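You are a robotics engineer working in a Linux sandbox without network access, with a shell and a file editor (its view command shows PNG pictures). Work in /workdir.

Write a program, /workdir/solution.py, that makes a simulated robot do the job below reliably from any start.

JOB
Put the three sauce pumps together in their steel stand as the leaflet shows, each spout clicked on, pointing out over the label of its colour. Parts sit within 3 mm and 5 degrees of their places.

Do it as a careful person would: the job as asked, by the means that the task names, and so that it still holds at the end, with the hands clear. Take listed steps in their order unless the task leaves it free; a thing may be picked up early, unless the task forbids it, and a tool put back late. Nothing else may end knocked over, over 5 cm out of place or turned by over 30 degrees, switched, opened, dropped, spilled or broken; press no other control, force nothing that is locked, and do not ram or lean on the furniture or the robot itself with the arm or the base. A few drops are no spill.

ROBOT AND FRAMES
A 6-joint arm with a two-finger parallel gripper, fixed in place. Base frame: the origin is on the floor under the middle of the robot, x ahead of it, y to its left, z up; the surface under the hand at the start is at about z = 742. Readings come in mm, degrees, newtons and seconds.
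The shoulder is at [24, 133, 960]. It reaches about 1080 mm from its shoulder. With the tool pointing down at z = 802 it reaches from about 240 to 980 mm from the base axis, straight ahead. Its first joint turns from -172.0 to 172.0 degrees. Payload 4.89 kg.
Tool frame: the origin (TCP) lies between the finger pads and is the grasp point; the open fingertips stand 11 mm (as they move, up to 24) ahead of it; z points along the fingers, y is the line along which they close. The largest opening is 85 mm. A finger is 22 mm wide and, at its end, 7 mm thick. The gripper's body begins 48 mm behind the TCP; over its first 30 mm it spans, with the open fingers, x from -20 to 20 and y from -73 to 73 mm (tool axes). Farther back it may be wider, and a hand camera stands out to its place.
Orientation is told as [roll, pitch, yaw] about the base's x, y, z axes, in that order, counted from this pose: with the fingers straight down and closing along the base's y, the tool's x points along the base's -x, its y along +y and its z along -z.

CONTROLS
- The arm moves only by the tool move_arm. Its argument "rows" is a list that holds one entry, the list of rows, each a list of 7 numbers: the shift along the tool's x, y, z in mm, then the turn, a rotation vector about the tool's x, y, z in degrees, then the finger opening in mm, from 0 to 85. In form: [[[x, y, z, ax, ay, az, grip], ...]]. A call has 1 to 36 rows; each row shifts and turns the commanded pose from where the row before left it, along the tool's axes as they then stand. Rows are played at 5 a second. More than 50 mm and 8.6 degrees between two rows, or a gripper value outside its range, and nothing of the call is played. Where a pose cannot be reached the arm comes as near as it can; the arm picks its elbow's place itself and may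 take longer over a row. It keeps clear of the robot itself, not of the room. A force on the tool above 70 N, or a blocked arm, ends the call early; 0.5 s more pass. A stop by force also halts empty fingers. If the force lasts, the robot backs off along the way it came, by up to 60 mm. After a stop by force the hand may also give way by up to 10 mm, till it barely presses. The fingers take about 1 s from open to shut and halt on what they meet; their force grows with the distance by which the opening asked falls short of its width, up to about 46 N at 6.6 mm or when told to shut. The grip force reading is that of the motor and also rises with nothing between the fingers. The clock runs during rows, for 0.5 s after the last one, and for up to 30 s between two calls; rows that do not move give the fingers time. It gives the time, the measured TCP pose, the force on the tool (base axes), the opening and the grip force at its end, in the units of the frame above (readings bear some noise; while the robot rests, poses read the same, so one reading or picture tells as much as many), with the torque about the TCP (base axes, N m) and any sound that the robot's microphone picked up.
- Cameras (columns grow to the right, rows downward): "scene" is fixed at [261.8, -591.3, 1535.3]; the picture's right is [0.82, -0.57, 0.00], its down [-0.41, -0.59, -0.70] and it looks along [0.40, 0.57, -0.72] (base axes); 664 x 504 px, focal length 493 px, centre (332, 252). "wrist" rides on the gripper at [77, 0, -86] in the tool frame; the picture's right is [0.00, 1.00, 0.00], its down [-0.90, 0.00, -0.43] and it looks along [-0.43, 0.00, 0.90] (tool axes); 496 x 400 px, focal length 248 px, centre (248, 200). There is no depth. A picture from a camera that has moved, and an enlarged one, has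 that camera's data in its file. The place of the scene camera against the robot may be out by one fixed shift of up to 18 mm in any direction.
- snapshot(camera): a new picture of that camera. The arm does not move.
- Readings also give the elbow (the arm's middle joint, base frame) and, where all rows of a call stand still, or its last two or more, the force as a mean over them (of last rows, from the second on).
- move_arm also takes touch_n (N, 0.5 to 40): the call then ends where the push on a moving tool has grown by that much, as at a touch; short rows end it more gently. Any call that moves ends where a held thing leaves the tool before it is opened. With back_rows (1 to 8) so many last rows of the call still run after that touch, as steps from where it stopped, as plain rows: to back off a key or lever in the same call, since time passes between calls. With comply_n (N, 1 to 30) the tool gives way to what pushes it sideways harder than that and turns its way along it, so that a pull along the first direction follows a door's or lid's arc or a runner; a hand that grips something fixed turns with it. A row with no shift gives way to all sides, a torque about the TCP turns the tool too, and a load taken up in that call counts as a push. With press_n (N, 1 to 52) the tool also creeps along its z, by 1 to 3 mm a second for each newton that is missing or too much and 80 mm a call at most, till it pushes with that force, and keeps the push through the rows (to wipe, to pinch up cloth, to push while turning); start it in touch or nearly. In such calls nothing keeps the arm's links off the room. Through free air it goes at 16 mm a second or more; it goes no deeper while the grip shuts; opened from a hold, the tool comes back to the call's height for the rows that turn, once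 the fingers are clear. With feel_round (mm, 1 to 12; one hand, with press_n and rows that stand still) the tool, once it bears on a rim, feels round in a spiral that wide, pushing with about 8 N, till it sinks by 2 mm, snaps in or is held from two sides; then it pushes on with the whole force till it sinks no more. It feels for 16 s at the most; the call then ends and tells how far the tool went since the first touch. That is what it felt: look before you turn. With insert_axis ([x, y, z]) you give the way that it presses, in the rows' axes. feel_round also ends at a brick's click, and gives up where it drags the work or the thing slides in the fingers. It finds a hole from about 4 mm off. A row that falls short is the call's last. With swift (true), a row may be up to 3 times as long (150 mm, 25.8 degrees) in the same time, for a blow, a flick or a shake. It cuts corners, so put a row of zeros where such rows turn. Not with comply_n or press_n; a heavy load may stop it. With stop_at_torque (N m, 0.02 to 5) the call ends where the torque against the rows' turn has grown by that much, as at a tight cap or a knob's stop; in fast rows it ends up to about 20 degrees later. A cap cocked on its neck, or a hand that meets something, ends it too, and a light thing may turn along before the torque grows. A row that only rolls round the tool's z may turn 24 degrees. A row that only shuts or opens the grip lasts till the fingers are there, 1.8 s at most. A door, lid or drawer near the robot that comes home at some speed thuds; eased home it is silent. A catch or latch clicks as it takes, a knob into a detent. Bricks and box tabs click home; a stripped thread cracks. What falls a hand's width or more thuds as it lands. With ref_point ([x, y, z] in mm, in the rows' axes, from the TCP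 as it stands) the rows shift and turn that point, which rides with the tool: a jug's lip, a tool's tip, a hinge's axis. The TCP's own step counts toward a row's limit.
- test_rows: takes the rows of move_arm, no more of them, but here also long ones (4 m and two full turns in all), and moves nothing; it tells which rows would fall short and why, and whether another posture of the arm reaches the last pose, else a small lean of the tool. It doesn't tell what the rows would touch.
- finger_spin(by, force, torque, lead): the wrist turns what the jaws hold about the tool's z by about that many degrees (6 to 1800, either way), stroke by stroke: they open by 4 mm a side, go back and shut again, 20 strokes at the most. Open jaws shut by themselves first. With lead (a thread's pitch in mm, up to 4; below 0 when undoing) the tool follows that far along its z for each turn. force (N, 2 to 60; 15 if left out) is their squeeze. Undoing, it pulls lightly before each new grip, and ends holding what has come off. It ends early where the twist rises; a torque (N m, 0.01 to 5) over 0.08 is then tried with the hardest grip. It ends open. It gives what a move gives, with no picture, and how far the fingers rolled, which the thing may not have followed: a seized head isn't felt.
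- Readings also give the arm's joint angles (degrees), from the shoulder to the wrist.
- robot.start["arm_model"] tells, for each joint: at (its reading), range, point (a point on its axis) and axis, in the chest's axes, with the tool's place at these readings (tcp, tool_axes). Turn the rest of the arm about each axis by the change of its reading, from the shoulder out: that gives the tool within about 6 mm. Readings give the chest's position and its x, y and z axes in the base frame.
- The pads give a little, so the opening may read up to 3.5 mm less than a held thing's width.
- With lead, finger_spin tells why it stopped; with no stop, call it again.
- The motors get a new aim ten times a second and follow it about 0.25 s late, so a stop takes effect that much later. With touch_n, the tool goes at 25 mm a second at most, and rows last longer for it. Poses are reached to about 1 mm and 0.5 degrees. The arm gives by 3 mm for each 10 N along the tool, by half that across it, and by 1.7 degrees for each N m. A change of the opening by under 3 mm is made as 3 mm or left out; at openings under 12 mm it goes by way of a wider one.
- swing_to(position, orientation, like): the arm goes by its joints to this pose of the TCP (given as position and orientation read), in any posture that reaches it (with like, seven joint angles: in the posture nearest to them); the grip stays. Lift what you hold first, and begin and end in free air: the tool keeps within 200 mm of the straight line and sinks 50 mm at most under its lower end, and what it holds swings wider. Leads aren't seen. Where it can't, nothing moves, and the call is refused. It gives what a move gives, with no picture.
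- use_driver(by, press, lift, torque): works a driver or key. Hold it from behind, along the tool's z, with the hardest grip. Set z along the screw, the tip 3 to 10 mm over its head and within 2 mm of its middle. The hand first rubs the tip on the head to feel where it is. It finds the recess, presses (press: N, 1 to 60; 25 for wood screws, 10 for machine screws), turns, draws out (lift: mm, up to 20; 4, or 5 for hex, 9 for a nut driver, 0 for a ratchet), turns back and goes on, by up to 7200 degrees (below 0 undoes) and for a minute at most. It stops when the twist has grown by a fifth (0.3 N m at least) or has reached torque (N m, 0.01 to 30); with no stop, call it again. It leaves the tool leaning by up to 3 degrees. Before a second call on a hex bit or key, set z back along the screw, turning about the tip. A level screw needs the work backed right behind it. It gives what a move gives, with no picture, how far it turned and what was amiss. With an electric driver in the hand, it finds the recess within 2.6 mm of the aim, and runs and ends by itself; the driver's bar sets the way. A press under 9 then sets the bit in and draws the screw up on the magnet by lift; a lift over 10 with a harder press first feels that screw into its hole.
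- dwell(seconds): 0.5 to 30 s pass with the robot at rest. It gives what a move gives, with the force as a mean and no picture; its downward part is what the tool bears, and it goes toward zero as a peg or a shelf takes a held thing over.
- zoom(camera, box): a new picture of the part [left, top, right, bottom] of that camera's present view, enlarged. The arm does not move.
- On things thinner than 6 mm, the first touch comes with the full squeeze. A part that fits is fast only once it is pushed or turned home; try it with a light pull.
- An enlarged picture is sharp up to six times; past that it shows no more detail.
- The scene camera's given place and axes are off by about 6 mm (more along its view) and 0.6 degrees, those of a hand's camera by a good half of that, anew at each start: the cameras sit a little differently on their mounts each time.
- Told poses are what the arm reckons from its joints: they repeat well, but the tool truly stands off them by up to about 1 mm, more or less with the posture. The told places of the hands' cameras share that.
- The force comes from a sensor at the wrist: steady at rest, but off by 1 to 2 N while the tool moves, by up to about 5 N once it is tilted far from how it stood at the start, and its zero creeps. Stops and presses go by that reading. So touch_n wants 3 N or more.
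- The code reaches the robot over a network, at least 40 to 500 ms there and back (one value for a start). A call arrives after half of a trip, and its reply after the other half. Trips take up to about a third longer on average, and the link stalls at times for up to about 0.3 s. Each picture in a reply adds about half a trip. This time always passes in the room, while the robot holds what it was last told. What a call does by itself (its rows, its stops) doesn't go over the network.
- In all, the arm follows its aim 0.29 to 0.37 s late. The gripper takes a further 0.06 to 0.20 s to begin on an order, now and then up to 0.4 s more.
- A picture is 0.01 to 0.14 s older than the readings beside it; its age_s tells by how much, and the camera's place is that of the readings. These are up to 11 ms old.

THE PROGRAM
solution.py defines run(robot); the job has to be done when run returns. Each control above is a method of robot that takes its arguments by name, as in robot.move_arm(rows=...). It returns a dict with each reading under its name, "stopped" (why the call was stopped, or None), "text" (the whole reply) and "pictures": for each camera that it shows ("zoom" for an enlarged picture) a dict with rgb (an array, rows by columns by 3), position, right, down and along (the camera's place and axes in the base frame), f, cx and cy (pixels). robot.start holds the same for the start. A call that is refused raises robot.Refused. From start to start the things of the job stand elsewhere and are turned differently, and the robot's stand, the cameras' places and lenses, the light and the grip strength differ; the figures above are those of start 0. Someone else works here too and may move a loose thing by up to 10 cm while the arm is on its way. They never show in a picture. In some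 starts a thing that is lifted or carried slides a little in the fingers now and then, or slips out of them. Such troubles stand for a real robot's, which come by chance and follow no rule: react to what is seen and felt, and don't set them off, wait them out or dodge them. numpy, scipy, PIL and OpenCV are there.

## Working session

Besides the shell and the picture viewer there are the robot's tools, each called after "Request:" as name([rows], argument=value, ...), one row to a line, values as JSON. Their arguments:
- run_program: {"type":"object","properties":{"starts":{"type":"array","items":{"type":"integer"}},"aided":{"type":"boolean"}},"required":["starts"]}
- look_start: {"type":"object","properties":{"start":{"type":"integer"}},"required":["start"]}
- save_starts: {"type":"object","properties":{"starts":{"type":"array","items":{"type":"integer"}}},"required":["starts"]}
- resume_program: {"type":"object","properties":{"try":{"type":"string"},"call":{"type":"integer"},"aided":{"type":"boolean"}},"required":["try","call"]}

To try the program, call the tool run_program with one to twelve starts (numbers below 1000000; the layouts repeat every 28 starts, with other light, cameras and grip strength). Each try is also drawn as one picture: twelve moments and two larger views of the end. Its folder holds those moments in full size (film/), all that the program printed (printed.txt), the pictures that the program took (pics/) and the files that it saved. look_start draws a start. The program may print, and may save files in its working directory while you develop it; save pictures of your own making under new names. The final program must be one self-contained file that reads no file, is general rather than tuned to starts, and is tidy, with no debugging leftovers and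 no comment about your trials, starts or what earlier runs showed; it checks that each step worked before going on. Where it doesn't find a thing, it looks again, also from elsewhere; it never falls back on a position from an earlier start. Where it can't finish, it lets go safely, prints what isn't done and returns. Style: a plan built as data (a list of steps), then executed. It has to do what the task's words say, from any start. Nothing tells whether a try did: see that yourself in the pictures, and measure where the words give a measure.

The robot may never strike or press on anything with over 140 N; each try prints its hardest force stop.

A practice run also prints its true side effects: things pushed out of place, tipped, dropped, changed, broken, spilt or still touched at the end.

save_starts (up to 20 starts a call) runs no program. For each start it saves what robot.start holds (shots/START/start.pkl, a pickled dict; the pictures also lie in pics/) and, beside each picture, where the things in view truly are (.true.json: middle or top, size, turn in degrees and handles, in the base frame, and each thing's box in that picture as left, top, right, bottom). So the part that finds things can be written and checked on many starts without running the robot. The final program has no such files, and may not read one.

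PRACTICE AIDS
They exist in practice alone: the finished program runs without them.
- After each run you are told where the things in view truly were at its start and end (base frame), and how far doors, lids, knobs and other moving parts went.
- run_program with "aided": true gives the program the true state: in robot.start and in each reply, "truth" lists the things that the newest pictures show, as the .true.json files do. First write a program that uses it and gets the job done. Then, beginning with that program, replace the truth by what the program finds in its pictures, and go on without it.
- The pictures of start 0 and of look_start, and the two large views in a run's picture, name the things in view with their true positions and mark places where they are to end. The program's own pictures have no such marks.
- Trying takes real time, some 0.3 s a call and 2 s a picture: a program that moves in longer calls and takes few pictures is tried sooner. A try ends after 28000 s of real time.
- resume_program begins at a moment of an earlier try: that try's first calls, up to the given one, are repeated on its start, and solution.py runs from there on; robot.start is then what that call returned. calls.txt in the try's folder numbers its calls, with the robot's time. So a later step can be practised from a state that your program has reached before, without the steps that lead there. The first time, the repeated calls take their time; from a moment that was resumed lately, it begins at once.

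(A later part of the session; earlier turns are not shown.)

```bash
cd /workdir && sed -n 1,440p final.py
```

```text
"""Put three sauce pumps together in their steel stand.

The job is a list of steps (make_plan) in the leaflet's order: pots, lids, barrels,
plungers, spouts. Things are found by fitting their edges to the pictures. For each step
the robot looks at the part, picks it up, measures how it lies in the fingers, puts it in
under force guard, and looks whether it sits. Units are mm, degrees and newtons.
"""
import contextlib
import itertools
from dataclasses import dataclass, field
from functools import lru_cache
from typing import Callable

import cv2
import numpy as np
from numpy.linalg import inv, norm
from scipy.spatial.transform import Rotation


class Trouble(Exception):
    """Something went wrong that another attempt may put right."""


class Stuck(Trouble):
    """A part can't be gripped where it lies."""


# ---------------------------------------------------------------- poses

UP = np.array([0.0, 0.0, 1.0])


def pose(x=0.0, y=0.0, z=0.0, roll=0.0, pitch=0.0, yaw=0.0):
    a = np.radians([roll, pitch, yaw])
    (cr, cp, cy), (sr, sp, sy) = np.cos(a), np.sin(a)
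    return np.array([[cy * cp, cy * sp * sr - sy * cr, cy * sp * cr + sy * sr, x],
                     [sy * cp, sy * sp * sr + cy * cr, sy * sp * cr - cy * sr, y],
                     [-sp, cp * sr, cp * cr, z],
                     [0.0, 0.0, 0.0, 1.0]])


def twist(v):
    """The pose given by a shift and a rotation vector."""
    T = pose(*v[:3])
    T[:3, :3] = Rotation.from_rotvec(v[3:], degrees=True).as_matrix()
    return T


def untwist(T):
    return np.r_[T[:3, 3], Rotation.from_matrix(T[:3, :3]).as_rotvec(degrees=True)]


def apply(T, points):
    return np.asarray(points, float) @ T[:3, :3].T + T[:3, 3]


def nudged(T, frame, v):
    """T after a twist that is given in a frame."""
    return frame @ twist(v) @ inv(frame) @ T


def raised(T, dz):
    return pose(z=dz) @ T


def heading(v):
    return np.degrees(np.arctan2(v[1], v[0]))


def tilt(T):
    return np.degrees(np.arccos(np.clip(T[2, 2], -1, 1)))


def wrap(angle, period=360.0):
    return (angle + period / 2) % period - period / 2


def unit(v):
    return v / (norm(v, axis=-1, keepdims=True) + 1e-12)


# ---------------------------------------------------------------- shapes

def outline(hx, hy, radius):
    """The corners of a rounded rectangle, anticlockwise."""
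    arc = np.radians(np.linspace(0, 90, 9 if radius == hx else 5 if radius else 1))
    points = []
    for k, (sx, sy) in enumerate([(1, 1), (-1, 1), (-1, -1), (1, -1)]):
        a = (arc[:-1] if radius == hx == hy else arc) + k * np.pi / 2
        points.append(np.c_[sx * (hx - radius) + radius * np.cos(a),
                            sy * (hy - radius) + radius * np.sin(a)])
    return np.vstack(points)


def edge(a, b, face1, face2, sharp, spacing):
    """Samples of an edge: point, direction, its two faces' normals, whether it is sharp."""
    n = max(1, round(norm(b - a) / spacing))
    points = a + (b - a) * ((np.arange(n) + 0.5) / n)[:, None]
    return np.c_[points, np.tile(np.r_[unit(b - a), face1, face2, sharp], (n, 1))]


class Solid:
    """A convex prism or frustum on a rounded rectangle. Blunt rims show only as outline."""

    def __init__(self, hx, hy, radius, z0, z1, inset=(0, 0), at=pose(), blunt=(False, False),
                 shows=True):
        rings = []
        for z, d in zip((z0, z1), inset):
            ring = outline(hx - d, hy - d, radius - d if radius else 0)
            rings.append(apply(at, np.c_[ring, np.full(len(ring), z)]))
        self.low, self.high = rings
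        self.axis, self.blunt, self.shows = at[:3, 2], blunt, shows
        self.sides = unit(np.cross(np.roll(self.low, -1, 0) - self.low, self.high - self.low))
        self.normals = np.vstack([self.sides, -self.axis, self.axis])
        self.offsets = (self.normals * np.vstack([self.low, self.low[0], self.high[0]])).sum(1, keepdims=True)
        self.corners = np.vstack(rings)

    def edges(self, spacing):
        rows = []
        for i, side in enumerate(self.sides):
            j, before = (i + 1) % len(self.sides), self.sides[i - 1]
            rows += [edge(self.low[i], self.low[j], side, -self.axis, not self.blunt[0], spacing),
                     edge(self.high[i], self.high[j], side, self.axis, not self.blunt[1], spacing),
                     edge(self.low[i], self.high[i], side, before, side @ before < 0.5, spacing)]
        return np.vstack(rows)

    def gap(self, points):
        return (self.normals @ points.T - self.offsets).max(0)

    def hides(self, points, eye):
        start = self.normals @ points.T - self.offsets + 0.4
        rate = self.normals @ (eye - points).T
        crossing = -start / np.where(abs(rate) < 1e-9, 1e-9, rate)
        enter = np.where(rate < -1e-9, crossing, 0).max(0)
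        leave = np.where(rate >= -1e-9, crossing, 1).min(0)
        return np.maximum(enter, 0) < np.minimum(leave, 1)


def disc(radius, z0, z1, **options):
    return Solid(radius, radius, radius, z0, z1, **options)


def box(x0, x1, y0, y1, z0, z1, at=pose(), **options):
    middle = pose((x0 + x1) / 2, (y0 + y1) / 2)
    return Solid((x1 - x0) / 2, (y1 - y0) / 2, 0, z0, z1, at=at @ middle, **options)


def mouth(hx, hy, radius, z, x=0.0, y=0.0):
    """The rim of an opening in an upward face, or in the underside (z = 0)."""
    ring = outline(hx, hy, radius) + [x, y]
    return np.c_[ring, np.full(len(ring), z)]


class Shape:
    """Convex solids, and the edges by which they are recognised."""

    def __init__(self, solids, mouths=(), spacing=3.0, mesh=6.0):
        self.solids = solids
        rows = [np.zeros((0, 13))] + [s.edges(spacing) for s in solids if s.shows]
        rows += [edge(a, b, *[UP if a[2] else -UP] * 2, True, spacing)
                 for ring in mouths for a, b in zip(ring, np.roll(ring, -1, 0))]
        self.edges = np.vstack(rows)
        self.corners = np.vstack([s.corners for s in solids])
        hull = np.vstack([self.corners] + [s.edges(mesh)[:, :3] for s in solids])
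        self.hull = hull[np.unique(np.round(hull / 4), axis=0, return_index=True)[1]]
        self.low, self.high = self.corners.min(0), self.corners.max(0)
        self.centre = (self.low + self.high) / 2
        self.radius = norm(self.corners - self.centre, axis=1).max()

    def gap(self, points):
        return np.min([s.gap(points) for s in self.solids], axis=0)

    def nearest(self, points, limit):
        near = points[((points > self.low - limit) & (points < self.high + limit)).all(1)]
        return min(limit, self.gap(near).min()) if len(near) else limit

    def hides(self, points, eye):
        hidden = np.zeros(len(points), bool)
        for solid in self.solids:
            if solid.shows:
                hidden |= solid.hides(points, eye)
        return hidden

    def seen_from(self, eye):
        """Points and directions of the edges that show to an eye in the shape's frame."""
        e = self.edges
        sight = eye - e[:, :3]
        front1, front2 = (sight * e[:, 6:9]).sum(1) > 0, (sight * e[:, 9:12]).sum(1) > 0
        e = e[np.where(e[:, 12] > 0, front1 | front2, front1 != front2)]
        e = e[~self.hides(e[:, :3], eye)]
        return e[:, :3], e[:, 3:6]


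@dataclass(eq=False)
class Rest:
    """A way a thing can lie on the table, and the heights of the edges that it then shows.

    cost tells against setting it down so; usual rests are those of a bench that is laid out.
    Where tips is set, it stands on an edge and tips upright when it is let go.
    """
    levels: tuple
    attitude: np.ndarray = field(default_factory=pose)
    period: float = 360.0
    cost: float = 0.0
    usual: bool = False
    tips: bool = False


@dataclass(eq=False)
class Grip:
    """A place where the pads can hold a part.

    From the pose at, the hand is turned about z and leans about the line on which it closes.
    The fingertips reach by depth past that place, but stay above the height floor.
    seats tells whether a part that is held so can be put into its seat.
    """
    width: float
    at: np.ndarray
    turns: tuple
    leans: tuple
    cost: float = 0.0
    floor: float = -np.inf
    depth: float = 7.0
    seats: bool = True


@dataclass(eq=False)
class Kind:
    """A kind of thing. Its frame has z up when it is upright; period is its symmetry.

    paint lists points that show its colour; chance is the score that stray straight edges may add to a fit.
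    walls stand for its shape where a finger may reach in.
    seat is its pose on what bears it, entry how deep it goes in, push the force that may take.
    """
    name: str
    shape: Shape
    period: float
    rests: tuple = ()
    paint: tuple = ()
    chance: float = 0.0
    grips: tuple = ()
    walls: Shape = None
    squeeze: float = 7.5
    seat: np.ndarray = None
    entry: float = 0.0
    push: float = 0.0

    def resting(self, rest, yaw, x=0.0, y=0.0):
        """The pose in which it rests so on the plane z = 0, with its middle over x, y."""
        T = pose(yaw=yaw) @ rest.attitude
        middle = apply(T, self.shape.centre)
        return pose(x - middle[0], y - middle[1], -apply(T, self.shape.corners)[:, 2].min()) @ T


def both_ways(*angles):
    return tuple(side * angle for angle in angles for side in (1, -1))


def leanings(kind):
    """Ways in which a thing may lean on another, with one end on the table."""
    if kind.period:
        attitudes = [pose(roll=roll, pitch=pitch) @ rest.attitude for rest in kind.rests if not rest.tips
                     for angle in both_ways(15, 30) for roll, pitch in ((angle, 0), (0, angle))]
    else:
        attitudes = [pose(pitch=angle) for angle in range(18, 160, 14)]
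    heights = [np.ptp(apply(A, kind.shape.corners)[:, 2]) for A in attitudes]
    return [Rest(tuple(np.arange(8, height + 4, 9)), A) for A, height in zip(attitudes, heights)]


BAYS = (-86.1, 0.0, 86.1)
COLLAR_OFFSET = 22.2
DRAFT = 2.35
SIDES = (1, -1)
ALL_ROUND = tuple(range(0, 360, 15))
LEANS = (0, *both_ways(12, 24, 34, 45))
ACROSS = both_ways(60, 75, 90, 105, 120)

MAT = Kind("mat", Shape([Solid(165, 390, 15, -1, 0)], spacing=12, mesh=100), 180)

STAND = Kind("stand", Shape([box(-135, 135, -65.8, 65.8, 0, 50)],
                            [mouth(29, 55, 0, 50, x) for x in BAYS], spacing=6), 180,
             (Rest((50,), period=180, usual=True),))

DRAINER = Kind("drainer", Shape([box(-58, 58, -89, 89, 0, 30)],
                                [mouth(13, 13, 13, 30, -31, y) for y in (-62, 0, 62)], spacing=6), 360,
               (Rest((30,), usual=True),))

POT = Kind(
    "pot", Shape([Solid(29, 54.8, 7.2, 0, 90, inset=(3.7, 0))], [mouth(26.4, 52.3, 5.5, 90)]), 180,
    rests=(Rest((90,), period=180, usual=True), Rest((106,), pose(roll=90 - DRAFT)),
           Rest((54,), pose(pitch=90 - DRAFT), cost=500), Rest((90,), pose(roll=180), 180, 500)),
    grips=(Grip(58, pose(z=71), (90,), LEANS),
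           *(Grip(58, pose(y=25 * side, z=71), (90,), (*LEANS, *both_ways(56)), 15) for side in SIDES),
           *(Grip(54, pose(y=28 * side, z=22), (90,), both_ways(90, 120, 135, 150, 175), seats=False)
             for side in SIDES),
           Grip(2.5, pose(0, 53, 79, roll=-DRAFT), (0, 180), LEANS[:7], 60),
           Grip(2.5, pose(27.3, 0, 79, pitch=DRAFT), (90, 270), LEANS[:7], 60),
           *(Grip(2.5, pose(x * side, 53, 83, roll=-DRAFT), (turn,), (lean * side * way,), 60)
             for x, lean in ((0, 34), (3, 45)) for side in SIDES for turn, way in ((0, 1), (180, -1)))),
    walls=Shape([box(x0, x1, y0, y1, 0, 90, pose(yaw=yaw)) for yaw in (0, 180)
                 for x0, x1, y0, y1 in ((24.5, 29, -55, 55), (-29, 29, 51.5, 55))], mesh=3),
    chance=0.22, squeeze=4.5, seat=pose(z=8), entry=42)

LID = Kind(
    "lid", Shape([Solid(25.2, 51, 5, 0, 6.8, at=pose(y=COLLAR_OFFSET)),
                  Solid(28.9, 54.8, 7.6, 6.8, 10.9, at=pose(y=COLLAR_OFFSET)),
                  disc(19, 10.9, 27)], [mouth(14.5, 14.5, 14.5, z) for z in (0, 27)]), 360,
    rests=(Rest((11, 27), usual=True), Rest((8, 17, 26, 35), pose(roll=195.5), cost=500),
           *(Rest((8, 30, 52), pose(pitch=121.6 * side), cost=np.inf) for side in SIDES),
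           *(Rest((), pose(roll=-angle), cost=10 * angle, tips=True) for angle in (35, 48, 60)),
           *(Rest((), pose(pitch=50 * side), cost=500, tips=True) for side in SIDES)),
    paint=tuple(itertools.product((-20, 0, 20), (32, 50, 66), (9,))),
    grips=(Grip(38, pose(z=20), (90, 270), LEANS, floor=13.5),
           Grip(38, pose(z=20), ALL_ROUND, LEANS, 12, floor=13.5),
           Grip(58, pose(y=-5, z=9), (90, 270), both_ways(105, 115, 130, 150, 165), seats=False),
           Grip(11, pose(y=40, z=5.5, roll=90), (0, 180), ACROSS, depth=-8, seats=False)),
    seat=pose(y=-COLLAR_OFFSET, z=83), entry=7)

BARREL = Kind(
    "barrel", Shape([disc(12.5, 0, 4, inset=(3.2, 0), blunt=(False, True)),
                     disc(12.5, 4, 94.7, blunt=(True, False)), disc(18.1, 94.7, 109)],
                    [mouth(11.4, 11.4, 11.4, 109), mouth(9.5, 9.5, 9.5, 107)]), 0,
    rests=(Rest((109,), period=0, cost=300, usual=True), Rest((15,), pose(pitch=86.5), usual=True),
           Rest((14, 109), pose(pitch=180), 0, 500)),
    grips=(Grip(36, pose(z=102), (0,), (*LEANS, *both_ways(54)), floor=96.7),
           Grip(25, pose(z=60), (0,), ACROSS, seats=False),
           Grip(25, pose(z=20), (0,), both_ways(45, 67, 90, 112, 135, 150), 15, depth=5, seats=False),
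           Grip(14.3, pose(16, 0, 101.85, roll=90, yaw=90), (0, 180), (0,), 80, depth=2.5, seats=False)),
    seat=pose(z=-67.7), entry=95)

PLUNGER = Kind(
    "plunger", Shape([disc(9, 0, 3, inset=(2, 0), blunt=(False, True)),
                      disc(9, 3, 60, blunt=(True, False)), disc(13, 60, 72),
                      disc(7.5, 72, 91, shows=False), disc(9, 91, 94), disc(5, 94, 104.4),
                      disc(5, 104.4, 106, inset=(0, 1.4))]), 0,
    rests=(Rest((74, 96), period=0, cost=300, usual=True), Rest((12,), pose(pitch=86))),
    grips=(Grip(26, pose(z=67), (0,), LEANS, floor=62.5),
           Grip(26, pose(z=69), (0,), both_ways(34, 45, 54), 20, floor=61.5, depth=3.5),
           Grip(26, pose(z=66), (0,), ACROSS, depth=5, seats=False),
           Grip(18, pose(z=40), (0,), ACROSS, 10, depth=4, seats=False),
           Grip(18, pose(z=15), (0,), both_ways(45, 67, 90, 112, 135), 20, depth=4, seats=False),
           Grip(10, pose(z=100), (0,), both_ways(45, 67, 90, 112), 40, depth=4, seats=False),
           Grip(12, pose(12, 0, 66, roll=90, yaw=90), (0, 180), (0,), 80, depth=2, seats=False)),
    seat=pose(z=49), entry=60, push=50)

SPOUT = Kind(
    "spout", Shape([disc(16, 0, 24.6, blunt=(False, True)),
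                    disc(16, 24.6, 26.8, inset=(0, 1.3), blunt=(True, True)),
                    disc(14.7, 26.8, 28.5, inset=(0, 6), blunt=(True, True)),
                    disc(4.3, 14, 48, at=pose(z=19.7, roll=90), blunt=(True, True)),
                    disc(4.3, 0, 15, at=pose(y=-48, z=19.7, roll=140), blunt=(True, False))],
                   [mouth(5.2, 5.2, 5.2, 0)], spacing=2.0), 360,
    rests=(Rest((22,), usual=True), *(Rest((8, 16), pose(pitch=90 * side) @ pose(yaw=11.6 * side)) for side in SIDES),
           Rest((8, 28), pose(roll=174), cost=500), Rest((8, 28), pose(roll=180), cost=np.inf)),
    paint=((0, 0, 22), (8, 0, 20), (-8, 0, 20), (0, 8, 20), (0, -8, 20), (0, -30, 20), (0, -42, 20)),
    grips=(Grip(32, pose(z=12), (90,), LEANS, floor=5),
           Grip(32, pose(z=12), (55, 72, 108, 125), LEANS, 8, floor=5),
           Grip(32, pose(z=12), (235, 252, 270, 288, 305), LEANS, 15, floor=5),
           Grip(8.6, pose(y=-36, z=19), (90, 270), LEANS, floor=5, seats=False),
           Grip(32, pose(z=12), (90, 270), both_ways(156, 175), seats=False),
           Grip(28, pose(z=14, roll=90), (0, 180), ACROSS, seats=False),
           *(Grip(32, pose(x * side, 0, z), (turn,), (-lean * side * way,), 40, seats=lean < 90)
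             for x, z, lean in ((6.7, 3, 45), (7.5, 2, 54), (3.5, 5.5, 124), (3.5, 5.5, 135), (3, 5.5, 146))
             for side in SIDES for turn, way in ((0, 1), (180, -1)))),
    seat=pose(z=93.7), entry=12.3, push=50)

# The leaflet's order: each kind sits on the one before it.
STACK = (POT, LID, BARREL, PLUNGER, SPOUT)
HUES = {"red": 0.0, "brown": 21.0, "yellow": 46.0}

LEAFLET_LEAN = pose(pitch=30.3)
LEAFLET = Kind("leaflet", Shape([box(0, 2, -210, 210, 0, 304, at=LEAFLET_LEAN),
                                 box(0, 150, -210, 210, 0, 304, at=LEAFLET_LEAN, shows=False)],
                                spacing=12, mesh=15), 360)

# The walls and the neighbouring work place, in the mat's frame (x away from the robot).
ROOM = Shape([box(368, 500, -1200, 700, -50, 1200), box(-440, 500, 548, 700, -50, 1200),
              box(-150, 170, -1200, -640, 0, 80), box(0, 200, -1200, -530, 0, 304, at=pose(165) @ LEAFLET_LEAN)],
             spacing=500, mesh=25)
BARS = Kind("bars", Shape([box(-150, 150, -640, -408, 0, 20, shows=False)], mesh=25), 360)
BENCH_LOW, BENCH_HIGH = np.array([-420.0, -620.0]), np.array([360.0, 540.0])
TABLE_Z = 741.0


@dataclass(eq=False)
class Thing:
    """A thing and its last known pose.

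    It is lost while it isn't known to be there, and missing while it isn't even likely to be.
    It is askew where it doesn't rest flat on the table, and suspect where what sat on it has moved.
    sighted lists the poses that searches have given since it was last in the hand.
    """
    kind: Kind
    T: np.ndarray = None
    score: float = 0.0
    colour: str = ""
    lost: bool = True
    missing: bool = True
    askew: bool = False
    suspect: bool = False
    clicked: bool = False
    sighted: list = field(default_factory=list)

    @property
    def name(self):
        return f"{self.colour} {self.kind.name}".strip()

    @property
    def centre(self):
        return apply(self.T, self.kind.shape.centre)

    @property
    def body(self):
        return self.kind.shape, self.T

    def merit(self, new):
        """What a fit of this thing is worth: less where it is askew, or was sighted before to no avail."""
        repeats = sum(norm(apply(T, self.kind.shape.centre) - new.centre) < 15 and tilt(inv(T) @ new.T) < 15
                      for T in self.sighted)
        return new.score - self.kind.chance - 0.06 * (new.askew + repeats)


def fingertip(opening):
    """How far the fingertips stand ahead of the TCP."""
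    return np.interp(opening, [0, 26, 38, 50, 58, 70, 85], [24, 24.5, 23.9, 22, 20.3, 17, 11])


@lru_cache(maxsize=None)
def hand_shape(opening):
    half, tip = opening / 2, fingertip(opening)
    solids = [box(-20, 20, -43, 43, -112, -49), disc(40, -215, -110, shows=False),
              box(38, 98, -16, 16, -125, -84, shows=False),
              box(-56, -32, -16, 16, -123, -82, shows=False)]
    for side in (pose(), pose(yaw=180)):
        knuckle = max(half + 34, 60)
        solids += [box(-11, 11, half, half + 7, tip - 38, tip, side),
                   box(-8, 8, half + 6, half + 14, tip - 38, tip - 6, side),
                   box(-16, 16, half - 1, half + 34, tip - 56, tip - 38, side),
                   box(-20, 20, max(half - 22, 7), knuckle, tip - 110, tip - 56, side)]
    return Shape(solids, spacing=50, mesh=8)
```

```bash
cd /workdir && sed -n 440,975p final.py
```

```text
    return Shape(solids, spacing=50, mesh=8)


# ---------------------------------------------------------------- seeing

class Picture:
    """A picture, its camera (off its told place by mount), and what of the hand was in front of it."""

    def __init__(self, data, mount=pose(), white=1.0, hand=None):
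        self.told = pose(*data["position"])
        axes = np.array([data["right"], data["down"], data["along"]], float).T
        self.told[:3, :3] = Rotation.from_matrix(axes).as_matrix()
        self.T = self.told @ mount
        self.f, self.middle = data["f"], np.array([data["cx"], data["cy"]]) - 0.5
        self.white, self.hand = white, hand
        self.smooth = cv2.GaussianBlur(np.asarray(data["rgb"], np.float32), (0, 0), 0.8)
        self.size = np.array(self.smooth.shape[1::-1])
        self.slopes = [cv2.Sobel(self.smooth, cv2.CV_32F, dx, 1 - dx, scale=0.125) for dx in (1, 0)]
        strength = norm(np.dstack(self.slopes), axis=2)
        self.noise = max(0.35, float(np.percentile(strength[self.smooth.max(2) < 245], 30)))

    def local(self, points):
        return (points - self.T[:3, 3]) @ self.T[:3, :3]

    def pixels(self, points):
        q = self.local(points)
        return self.middle + self.f * q[..., :2] / np.maximum(q[..., 2:], 1.0)

    def sees(self, points, others=()):
        """Which points lie in the picture, hidden neither by the hand nor by other bodies."""
        uv = self.pixels(points)
        seen = ((uv > 3) & (uv < self.size - 4)).all(1)
        eye = self.T[:3, 3]
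        for shape, T in [*others, *([self.hand] if self.hand else [])]:
            rays, to_body = unit(points - eye), apply(T, shape.centre) - eye
            near = seen & (norm(np.cross(rays, to_body), axis=1) < shape.radius)
            if near.any():
                back = inv(T)
                seen[near] = ~shape.hides(apply(back, points[near]), apply(back, eye))
        return seen

    def colours(self, points, others=()):
        """The colours at those of the points that show."""
        uv = np.round(self.pixels(points[self.sees(points, others)])).astype(int)
        return self.smooth[uv[:, 1], uv[:, 0]] / self.white

    def share(self, shape, T, others=()):
        """How much of a body's outline the picture ought to show."""
        return self.sees(apply(T, shape.seen_from(apply(inv(T), self.T[:3, 3]))[0]), others).mean()

    def edge_field(self, corner, shape, cell):
        """Edge directions (as doubled angles) and a weight of 1 where the picture shows a level grid."""
        x, y = np.meshgrid(*((np.arange(0, n, 4) + 1.5) * cell for n in shape[::-1]))
        shown = self.sees(apply(corner, np.c_[x.ravel(), y.ravel(), 0 * x.ravel()])).reshape(x.shape)
        shown = cv2.resize(cv2.erode(np.float32(shown), np.ones((2, 2))), None, fx=4, fy=4)[:shape[0], :shape[1]]
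        left, top, width, height = cv2.boundingRect(np.uint8(shown > 0))
        field = np.dstack([shown] * 3)
        if width:
            step = cell / 2
            plane = inv(self.T) @ corner @ pose(left * cell - step / 2, top * cell - step / 2)
            lens = np.c_[np.diag([self.f, self.f, 0])[:, :2], [*self.middle, 1]]
            stride = step * self.f / max(self.T[2, 3] - corner[2, 3], 30)
            source = cv2.GaussianBlur(self.smooth, (0, 0), 0.4 * stride) if stride > 1.5 else self.smooth
            flat = cv2.warpPerspective(source, lens @ plane[:3, [0, 1, 3]] * [step, step, 1], (2 * width, 2 * height),
                                       flags=cv2.INTER_LINEAR | cv2.WARP_INVERSE_MAP, borderMode=cv2.BORDER_REPLICATE)
            gx, gy = (cv2.Sobel(flat, cv2.CV_32F, dx, 1 - dx, scale=0.125) for dx in (1, 0))
            xx, yy, xy = (cv2.transform(a * b, np.ones((1, 3))) for a, b in ((gx, gx), (gy, gy), (gx, gy)))
            floor = np.float32(2.5 * self.noise * min(stride, 1.0)) ** 2
            weight = 1 / (0.6 * (xx + yy) + 0.6 * cv2.GaussianBlur(xx + yy, (0, 0), 3) + floor)
            directions = cv2.merge([(xx - yy) * weight, 2 * xy * weight])
            field[top:top + height, left:left + width, :2] *= cv2.resize(directions, (width, height),
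                                                                         interpolation=cv2.INTER_AREA)
        return field

    def misfit(self, points, directions, reach):
        """Match model edge points to picture edges up to about reach (mm) away.

        Gives each point's offset in mm, its edge strength (0 to 1), and the direction
        in space in which moving the point makes the offset grow.
        """
        uv, q = self.pixels(points), self.local(points)
        along = unit(self.pixels(points + 0.1 * directions) - uv)
        across = np.c_[-along[:, 1], along[:, 0]]
        scale = self.f / q[:, 2]
        width = np.maximum(reach * scale, 1.2)
        steps = np.arange(-np.ceil(1.6 * width.max()) - 1, np.ceil(1.6 * width.max()) + 1.5)
        line = uv[:, None] + across[:, None] * steps[:, None]
        gx, gy = (sum(cv2.remap(g, (line + k * along[:, None]).astype(np.float32), None, cv2.INTER_CUBIC,
                                borderMode=cv2.BORDER_REPLICATE) for k in (-1.5, 0, 1.5)) / 3
                  for g in self.slopes)
        normal, tangent = (norm(gx * d[:, 0, None, None] + gy * d[:, 1, None, None], axis=2)
                           for d in (across, along))
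        a, b, c = normal[:, :-2], normal[:, 1:-1], normal[:, 2:]
        offset = steps[1:-1] + 0.5 * (a - c) / np.minimum(a - 2 * b + c, -1e-6)
        clear = np.maximum(b - 1.5 * tangent[:, 1:-1], 0) * ((b >= a) & (b >= c)) / self.noise
        best = np.argmax(np.sqrt(clear) * np.exp(-0.5 * (offset / width[:, None]) ** 2), 1)
        row = np.arange(len(points))
        strength = np.clip((clear[row, best] - 1.0) / 2.0, 0, 1)
        outward = np.c_[across, -(across * q[:, :2]).sum(1) / q[:, 2]] @ self.T[:3, :3].T
        return np.where(strength > 0, -offset[row, best] / scale, 0), strength, outward, scale


def matches(picture, shape, T, others, reach):
    """Weighted edge matches of a shape in a picture, or None where it is out of view."""
    points, directions = shape.seen_from(apply(inv(T), picture.T[:3, 3]))
    points, directions = apply(T, points), directions @ T[:3, :3].T
    seen = picture.sees(points, others)
    if seen.sum() < 12:
        return None
    points = points[seen]
    offset, strength, outward, scale = picture.misfit(points, directions[seen], reach)
    blur = 0.15 + 0.4 / scale
    weight = strength / (1 + (offset / (0.4 * reach + blur)) ** 2) ** 2 / blur ** 2 / 8
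    support = strength / (1 + (offset / (1.6 * blur)) ** 4)
    return points, offset, outward, weight, support


def leverage(frame, points, outward):
    """How the offsets change with a small twist given in a frame."""
    arm, push = apply(inv(frame), points), outward @ frame[:3, :3]
    return np.c_[push, np.radians(np.cross(arm, push))]


def fit(shape, T, pictures, slack, others=(), frame=None, reach=(3, 2, 1.2, 0.7, 0.5)):
    """Fit a shape's edges to pictures; gives its pose and the share of its edges that show.

    slack is how far it may be expected to shift along and turn about the axes of frame.
    """
    frame = pose(*apply(T, shape.centre)) if frame is None else frame
    stiffness, v, support = 1 / np.square(slack), np.zeros(6), []
    for r in (*reach, reach[-1]):
        now = nudged(T, frame, v)
        H, g, support = np.diag(stiffness), stiffness * v, []
        for picture in pictures:
            found = matches(picture, shape, now, others, r)
            if found:
                points, offset, outward, weight, shown = found
                J = leverage(frame @ pose(*v[:3]), points, outward)
                H, g = H + J.T @ (J * weight[:, None]), g + J.T @ (offset * weight)
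                support.append(shown)
        v -= np.linalg.solve(H, g)
    support = np.concatenate(support) if support else np.zeros(1)
    return nudged(T, frame, v), support.sum() / (len(support) + 10)


def best_fit(shape, T, pictures, slack, others, frame, reach=(3, 2, 1.2, 0.7, 0.5)):
    """Like fit, but it starts anew a few steps aside along each free axis, as long as that helps."""
    steps = [k * step for step in np.diag([3.5, 3.5, 3.5, 5, 5, 4.5])[np.array(slack) >= 2]
             for k in both_ways(1, 2)]
    best = fit(shape, T, pictures, slack, others, frame, reach)
    for _ in range(3):
        other = max((fit(shape, nudged(best[0], frame, step), pictures, slack, others, frame, reach)
                     for step in steps), key=lambda f: f[1])
        if other[1] < best[1] + 0.03:
            break
        best = other
    return best


def stencil(kind, rest, yaw, cell):
    """What edge_field gives round a thing that rests so, turned by yaw."""
    T = kind.resting(rest, yaw)
    points, directions = kind.shape.seen_from(apply(inv(T), [0.01, 0.02, 5000]))
    points, directions = apply(T, points), directions @ T[:3, :3].T
    half = int(kind.shape.radius / cell) + 3
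    image = np.zeros((2 * half + 1, 2 * half + 1, 2 * len(rest.levels)), np.float32)
    angle = 2 * np.arctan2(directions[:, 0], -directions[:, 1])
    u, v = np.round(points[:, :2] / cell + half).astype(int).T
    count = 0
    for k, level in enumerate(rest.levels):
        near = (abs(points[:, 2] - level) < 4.5) & (abs(directions[:, 2]) < 0.85)
        np.add.at(image, (v[near], u[near], 2 * k), np.cos(angle[near]))
        np.add.at(image, (v[near], u[near], 2 * k + 1), np.sin(angle[near]))
        count += near.sum()
    return cv2.GaussianBlur(image, (0, 0), 0.6) / np.float32(count)


def spot(kind, rest, pictures, area, reach, cell, earlier=()):
    """Poses of a thing resting so, likeliest first, up to reach (x, y) from the pose area.

    Edges that earlier pictures show as well count for less.
    """
    def edges(views, level):
        corner = area @ pose(-(nx + half) * cell, -(ny + half) * cell, level)
        total = sum(p.edge_field(corner, (2 * (ny + half) + 1, 2 * (nx + half) + 1), cell) for p in views)
        return total[..., :2] / np.maximum(total[..., 2:], 1.0 + 0.5 * (len(views) > 2))

    half = int(kind.shape.radius / cell) + 3
    nx, ny = (int(r / cell) for r in reach)
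    layers = np.dstack([edges(pictures, level) - (0.7 * edges(earlier, level) if earlier else 0)
                        for level in rest.levels]).astype(np.float32)
    turns = int(np.radians(rest.period) * kind.shape.radius / cell / 2.2) + 1
    best, best_yaw = -1.0, 0.0
    for yaw in np.arange(turns) * rest.period / turns:
        score = cv2.matchTemplate(layers, stencil(kind, rest, yaw, cell), cv2.TM_CCORR)
        best, best_yaw = np.maximum(best, score), np.where(score > best, yaw, best_yaw)
    while best.max() > 0.05:
        v, u = np.unravel_index(np.argmax(best), best.shape)
        yield area @ kind.resting(rest, best_yaw[v, u], (u - nx) * cell, (v - ny) * cell)
        cv2.circle(best, (int(u), int(v)), int(10 / cell), -1.0, -1)


def level(T):
    """The pose on the table under T, turned as T is."""
    return pose(*T[:2, 3], TABLE_Z, yaw=heading(T[:, 0]))


def find_mat(pictures, cell=8.0):
    """The pose of the blue mat, or None."""
    x, y = np.meshgrid(np.arange(-300, 1500, cell), np.arange(-1300, 1300, cell))
    points = np.dstack([x, y, np.full_like(x, TABLE_Z)])
    votes, views = 0.0, 0.0
    for p in pictures:
        tint = np.log((p.smooth[..., 2] + 4) / (p.smooth[..., 0] + 4))
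        blue = (tint > np.percentile(tint, 30) + 0.27) & (p.smooth[..., 2] < 1.3 * np.percentile(p.smooth, 70))
        uv = p.pixels(points).astype(np.float32)
        votes = votes + cv2.remap(np.float32(blue), uv, None, cv2.INTER_LINEAR)
        views = views + cv2.remap(np.ones(blue.shape, np.float32), uv, None, cv2.INTER_LINEAR)
    blue = np.float32(np.minimum(2 * votes / np.maximum(views, 1), 1) * (np.hypot(x, y) < 1150))
    near = np.dstack([*np.meshgrid(*[np.arange(-60, 61) * cell] * 2), np.full((121, 121), -0.5)])
    found = []
    for yaw in np.arange(-90, 90, 2.0):
        gap = MAT.shape.gap(apply(pose(yaw=-yaw), near.reshape(-1, 3))).reshape(121, 121)
        match = cv2.filter2D(blue, -1, np.float32(2.0 * (gap < 0) - (gap < 50)))
        _, score, _, (u, v) = cv2.minMaxLoc(match)
        found.append((score / (gap < 0).sum(), x[v, u], y[v, u], yaw))
    share, x, y, yaw = max(found)
    if share < 0.25:
        return None
    T = pose(x, y, TABLE_Z, yaw=heading([x, y]) + wrap(yaw - heading([x, y]), 180))
    return fit_mat(pictures, T)


def fit_mat(pictures, T):
    return level(fit(MAT.shape, T, pictures, [15, 15, 0.5, 0.1, 0.1, 2], reach=(10, 7, 5, 3, 2))[0])


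def find_leaflet(scene, pictures, mat):
    """The leaflet stands somewhere along the mat's far edge: where its outline and its print show best."""
    sheet = np.array(list(itertools.product([0], range(-270, 271, 4), range(15, 290, 4))))
    inside = abs(sheet[:, 1]) < 208

    def merit(T, score):
        points, marks, shown = apply(T @ LEAFLET_LEAN, sheet), np.zeros(len(sheet)), np.zeros(len(sheet))
        for p in pictures:
            seen = p.sees(points)
            u, v = np.round(p.pixels(points[seen])).astype(int).T
            marks[seen] += norm(np.hstack([slope[v, u] for slope in p.slopes]), axis=1) > 6 * p.noise
            shown += seen
        on, beside = (marks[part].sum() / (shown[part].sum() + 1) for part in (inside, ~inside))
        from_afar = fit(LEAFLET.shape, T, [scene], [12, 12, 12, 0.01, 0.01, 0.5], reach=(14, 10, 6, 4))[1]
        return score + 2 * (on - beside) + 0.5 * from_afar

    fits = [fit(LEAFLET.shape, mat @ pose(177, y), pictures, [5, 15, 0.1, 0.01, 0.01, 0.5], reach=(10, 6, 4, 3, 2))
            for y in range(-165, 106, 15)]
    return max(fits, key=lambda f: merit(*f))[0]


def calibrate(pictures, stand):
    """Fit the stand and the wrist camera's mounting error together; gives both, and the fit's score."""
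    stiffness = 1 / np.square([3, 3, 5, 0.5, 0.5, 0.5, 10, 10, 0.03, 0.5, 0.5, 3])
    frame = pose(*stand[:2, 3], TABLE_Z + 50, yaw=heading(stand[:, 0]))

    def refine(v, reaches):
        for reach in reaches:
            H, g, support = np.diag(stiffness), stiffness * v, [np.zeros(10)]
            now = frame @ twist(v[6:]) @ pose(z=-50)
            for picture in pictures:
                picture.T = picture.told @ twist(v[:6])
                found = matches(picture, STAND.shape, now, (), reach)
                if found:
                    points, offset, outward, weight, shown = found
                    J = np.c_[-leverage(picture.T, points, outward), leverage(frame, points, outward)]
                    H, g = H + J.T @ (J * weight[:, None]), g + J.T @ (offset * weight)
                    support.append(shown)
            v = v - np.linalg.solve(H, g)
        return v, np.concatenate(support).mean()

    score = 0.0
    for right, down in ((0, 0), *itertools.product(both_ways(3), repeat=2)):
        rough = [refine(np.r_[right, down, depth, 0, 0, 0, x, y, 0, 0, 0, 0], (6, 4, 3, 2, 2))
                 for depth, x, y in itertools.product((0, -8, 8), (0, -8, 8), (0, -6, 6, -12, 12))]
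        fine = refine(max(rough, key=lambda r: r[1])[0], (2, 1.2, 0.8, 0.5, 0.5, 0.5))
        if fine[1] >= score:
            v, score = fine
        if score > 0.68:
            break
    return twist(v[:6]), frame @ twist(v[6:]) @ pose(z=-50), score


def white_point(pictures):
    """The colour cast of a camera: most of what is bright on the bench is grey or white."""
    colours = np.vstack([p.smooth[::4, ::4].reshape(-1, 3) for p in pictures])
    colours = colours[colours.max(1) < 245]
    colours = colours[colours.sum(1) >= np.percentile(colours.sum(1), 55)]
    return np.median(colours / colours.mean(1, keepdims=True), axis=0)


def painted(kind, T, pictures, others=()):
    """The name of the colour that a thing shows; None where that rules out its kind."""
    if not kind.paint:
        return ""
    colours = np.vstack([p.colours(apply(T, kind.paint), others) for p in pictures])
    if len(colours) == 0:
        return None
    red, green, blue = np.median(colours, axis=0)
    if kind is LID:
        return "" if max(red, green, blue) < 110 and blue < 1.3 * red + 6 else None
    if red < 1.15 * blue + 4:
        return None
    hue = 60 * (green - blue) / (red - blue)
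    return min(HUES, key=lambda name: abs(HUES[name] - hue))


def shows_bore(T, pictures, others=()):
    """Whether a spout shows its dark bore where, in the pose T, its dome would be."""
    ratios = []
    for p in pictures:
        middle, ring = (p.colours(apply(T, mouth(r, r, r, 28)), others)[:, 0] for r in (2, 10))
        if unit(apply(inv(T), p.T[:3, 3]))[2] > 0.5 and min(len(middle), len(ring)) > 24:
            ratios.append(np.median(middle) / (np.percentile(ring, 30) + 1))
    return bool(ratios) and np.median(ratios) < 0.65


def read_labels(pictures, stand):
    """The stand's pose with its labels toward -y, and their colours by bay; or None."""
    def facing(view):
        return -unit(apply(inv(view[1]), view[0].T[:3, 3]) - [0, -66, 25])[1]

    patch = np.array(list(itertools.product(range(-28, 29, 7), [-66.5], (15, 20, 30, 35))))
    views = sorted(itertools.product(pictures, (stand, stand @ pose(yaw=180))), key=facing, reverse=True)
    for picture, T in (view for view in views if facing(view) > 0.2):
        samples = [picture.colours(apply(T, patch + [x, 0, 0])) for x in BAYS]
        if min(map(len, samples)) >= 10:
            red, green, blue = np.array([np.median(s, axis=0) for s in samples]).T + 5
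            reddest, yellowest = np.argmax(red / green), np.argmax(green / blue)
            if reddest != yellowest and min((red / green)[reddest], (green / blue)[yellowest]) > 1.45:
                return T, [{reddest: "red", yellowest: "yellow"}.get(bay, "brown") for bay in range(3)]
    return None


# ---------------------------------------------------------------- the arm

DOWN = pose(pitch=180)
CAMERA = pose(77, 0, -86) @ pose(pitch=-25.5) @ pose(yaw=90)
SHOULDER = np.array([60.0, 0.0, 960.0])
UPPER_ARM, FOREARM, SIDESTEP, WRIST, FLANGE = 425.0, 392.0, 134.0, 100.0, 242.0
ROOMY = 20.0
GIVE = 0.3


@dataclass
class Posture:
    bearing: float
    roll: float
    span: float
    links: np.ndarray


def posture(T):
    """How the arm stands for a tool pose, or None where it can't."""
    centre = T[:3, 3] - FLANGE * T[:3, 2]
    radius = norm((centre - SHOULDER)[:2])
    if radius < 225 or T[2, 2] > -0.3:
        return None
    bearing = heading(centre - SHOULDER) - np.degrees(np.arcsin(SIDESTEP / radius))
    left = pose(yaw=bearing)[:3, 1]
    outward = unit(np.cross(T[:3, 2], left))
    wrist = centre - WRIST * outward - SIDESTEP * left
    span, roll = norm(wrist - SHOULDER), heading([-outward @ T[:3, 0], outward @ T[:3, 1]])
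    if not 150 < span < UPPER_ARM + FOREARM - 6 or abs(roll) > 168:
        return None
    ahead = (wrist - SHOULDER) / span
    along = (span ** 2 + UPPER_ARM ** 2 - FOREARM ** 2) / (2 * span)
    elbow = SHOULDER + along * ahead + np.sqrt(UPPER_ARM ** 2 - along ** 2) * np.cross(ahead, left)
    corner = wrist + SIDESTEP * left
    links = np.vstack([np.linspace(elbow, wrist, 6), wrist - 20 * left, (wrist + corner) / 2, corner, centre])
    return Posture(bearing, roll, span, links)


def clearance(movers, obstacles, limit=ROOMY):
    """The least distance between two groups of bodies, up to limit."""
    for (a, Ta), (b, Tb) in itertools.product(movers, obstacles):
        relative = inv(Tb) @ Ta
        if b.nearest(apply(relative, [a.centre]), a.radius + limit) < a.radius + limit:
            limit = b.nearest(apply(relative, a.hull), limit)
            limit = a.nearest(apply(inv(relative), b.hull), limit)
    return limit


def room_for(T, opening, obstacles, load=None):
    """The clearance of arm, hand and load at a tool pose; below 0 where the arm can't be."""
    arm = posture(T)
    if arm is None:
        return -100.0
    movers = [(hand_shape(opening), T)] + ([(load[0], T @ load[1])] if load else [])
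    least = min(shape.nearest(apply(inv(at), arm.links), 65 + ROOMY) for shape, at in obstacles) - 65
    return clearance(movers, obstacles, least)


def between(A, B, step, turn=8.0):
    """Poses along the straight way from A to B, turning the way round that the wrist allows."""
    yaw_a, yaw_b = heading(A[:, 1]), heading(B[:, 1])
    a, b = posture(A), posture(B)
    expected = (b.bearing - b.roll) - (a.bearing - a.roll) if a and b else 0.0
    swing = expected + wrap(yaw_b - yaw_a - expected)
    lean = untwist(inv(A) @ pose(yaw=-swing) @ B)[3:]
    n = int(max(norm(B[:3, 3] - A[:3, 3]) / step, (abs(swing) + norm(lean)) / turn)) + 1
    poses = []
    for s in np.arange(1, n + 1) / n:
        poses.append(pose(yaw=s * swing) @ A @ twist(np.r_[0, 0, 0, s * lean]))
        poses[-1][:3, 3] = (1 - s) * A[:3, 3] + s * B[:3, 3]
    return poses


def overhead(T, z, inward):
    """T lifted to the height z, and drawn toward the base by inward or as far as reach demands."""
    toward = unit((SHOULDER - T[:3, 3]) * [1, 1, 0])
    for d in range(inward, inward + 300, 15):
        lifted = pose(*(d * toward + (z - T[2, 3]) * UP)) @ T
        if posture(lifted):
            break
    return lifted


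def route(start, goal, opening, obstacles, load=None):
    """Waypoints of a clear way to goal, or None."""
    @lru_cache(maxsize=None)
    def room(key):
        return room_for(np.frombuffer(key).reshape(4, 4), opening, obstacles, load)

    def clear(A, B, need):
        return all(room(T.tobytes()) >= need for T in between(A, B, 15.0 if need < ROOMY - 2 else 30.0))

    at_start, at_goal = room(start.tobytes()) - 1, room(goal.tobytes()) - 1
    if at_goal < 0:
        return None
    far = norm(goal[:3, 3] - start[:3, 3]) > 60
    if clear(start, goal, max(min(at_start, at_goal), (ROOMY - 1) * far)):
        return [goal]
    for rise, inward in sorted(itertools.product(range(0, 330, 30), (0, 70, 160)), key=sum):
        z = max(start[2, 3], goal[2, 3]) + rise
        a, b = overhead(start, z, inward), overhead(goal, z, inward)
        if (min(room(a.tobytes()), room(b.tobytes())) >= ROOMY - 1 and clear(a, b, ROOMY - 1)
                and clear(start, a, min(at_start, 4)) and clear(b, goal, min(at_goal, 4))):
            return [a, b, goal]
    return None


def looking_at(point, distance, yaw, slant):
    """The tool pose from which the wrist camera looks at a point, slant degrees off the plumb."""
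    return pose(*point, yaw=yaw) @ pose(pitch=-slant) @ DOWN @ pose(z=-distance, yaw=90) @ inv(CAMERA)


class Arm:
    """The robot's controls, by poses. held is the part in the fingers, hold how it lies there."""

    def __init__(self, robot):
        self.robot, self.grip, self.heard = robot, 85, ""
        self.mount, self.white = pose(), 1.0
        self.held, self.hold, self.tare = None, None, 0.0
        self.note(robot.start)

    @property
    def in_hand(self):
        return self.T @ self.hold.H

    @property
    def push(self):
        """How hard the hand presses down."""
        return self.force[2] - self.tare

    def call(self, control, **arguments):
        try:
            return getattr(self.robot, control)(**arguments)
        except self.robot.Refused as refusal:
            raise Trouble(f"{control} was refused: {refusal}") from refusal

    def note(self, reply):
        self.T = pose(*reply["position"], *reply["orientation"]) @ DOWN
        self.opening, self.force = reply["opening"], np.array(reply["ft_force"])
        self.stopped = reply["stopped"]
        self.heard += "".join(line for line in reply["text"].splitlines() if line.startswith("heard"))

    def play(self, rows, **options):
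        for first in range(0, len(rows), 36):
            before = self.T
            batch = [[*map(float, row), float(self.grip)] for row in rows[first:first + 36]]
            self.note(self.call("move_arm", rows=[batch], **options))
            if self.held:
                self.check_hold(before)
            if self.stopped:
                return False
        return True

    def check_hold(self, before):
        """Where the held part has gone, note it as lost under the last stretch of the way."""
        shut = self.hold.grip.width > 6 and self.opening < self.grip + 1.5
        if shut or "left the tool" in (self.stopped or ""):
            back = (before - self.T)[:2, 3]
            x, y = self.in_hand[:2, 3] + back * min(0.5, 100 / (norm(back) + 1))
            part, self.held = self.held, None
            part.T, part.lost = raised(part.kind.resting(part.kind.rests[0], 0, x, y), TABLE_Z), True
            raise Trouble(f"the {part.name} slipped out of the fingers")

    def move(self, *waypoints, step=45.0, **options):
        """Go through the waypoints; tells whether the arm got there without being stopped."""
        poses = [self.T]
        for goal in waypoints:
            poses += between(poses[-1], goal, step)
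        poses += [poses[-1]] * 2
        return self.play([untwist(inv(a) @ b) for a, b in zip(poses, poses[1:])], **options)

    def ease(self):
        """Take the weight of the arm off what it presses on."""
        if self.push > 4:
            self.move(raised(self.T, GIVE * self.push))

    def fingers(self, opening):
        self.grip = int(np.clip(opening, 0, 85))
        self.play([np.zeros(6)])

    def picture(self, points=None):
        """A wrist picture; enlarged round points, if they are given."""
        if points is None:
            data = self.call("snapshot", camera="wrist")["pictures"]["wrist"]
        else:
            lens = self.robot.start["pictures"]["wrist"]
            size = np.array(lens["rgb"].shape[1::-1])
            seen = apply(inv(self.T @ CAMERA), points)
            uv = size / 2 + lens["f"] * seen[:, :2] / seen[:, 2:]
            half = size / 2 * np.clip(((np.ptp(uv, axis=0) + 24) / size).max(), 0.4, 1)
            middle = np.clip((uv.min(0) + uv.max(0)) / 2, half, size - half)
            window = [int(round(n)) for n in (*(middle - half), *(middle + half))]
            data = self.call("zoom", camera="wrist", box=window)["pictures"]["zoom"]
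        return Picture(data, self.mount, self.white, (hand_shape(round(self.opening)), self.T))
```

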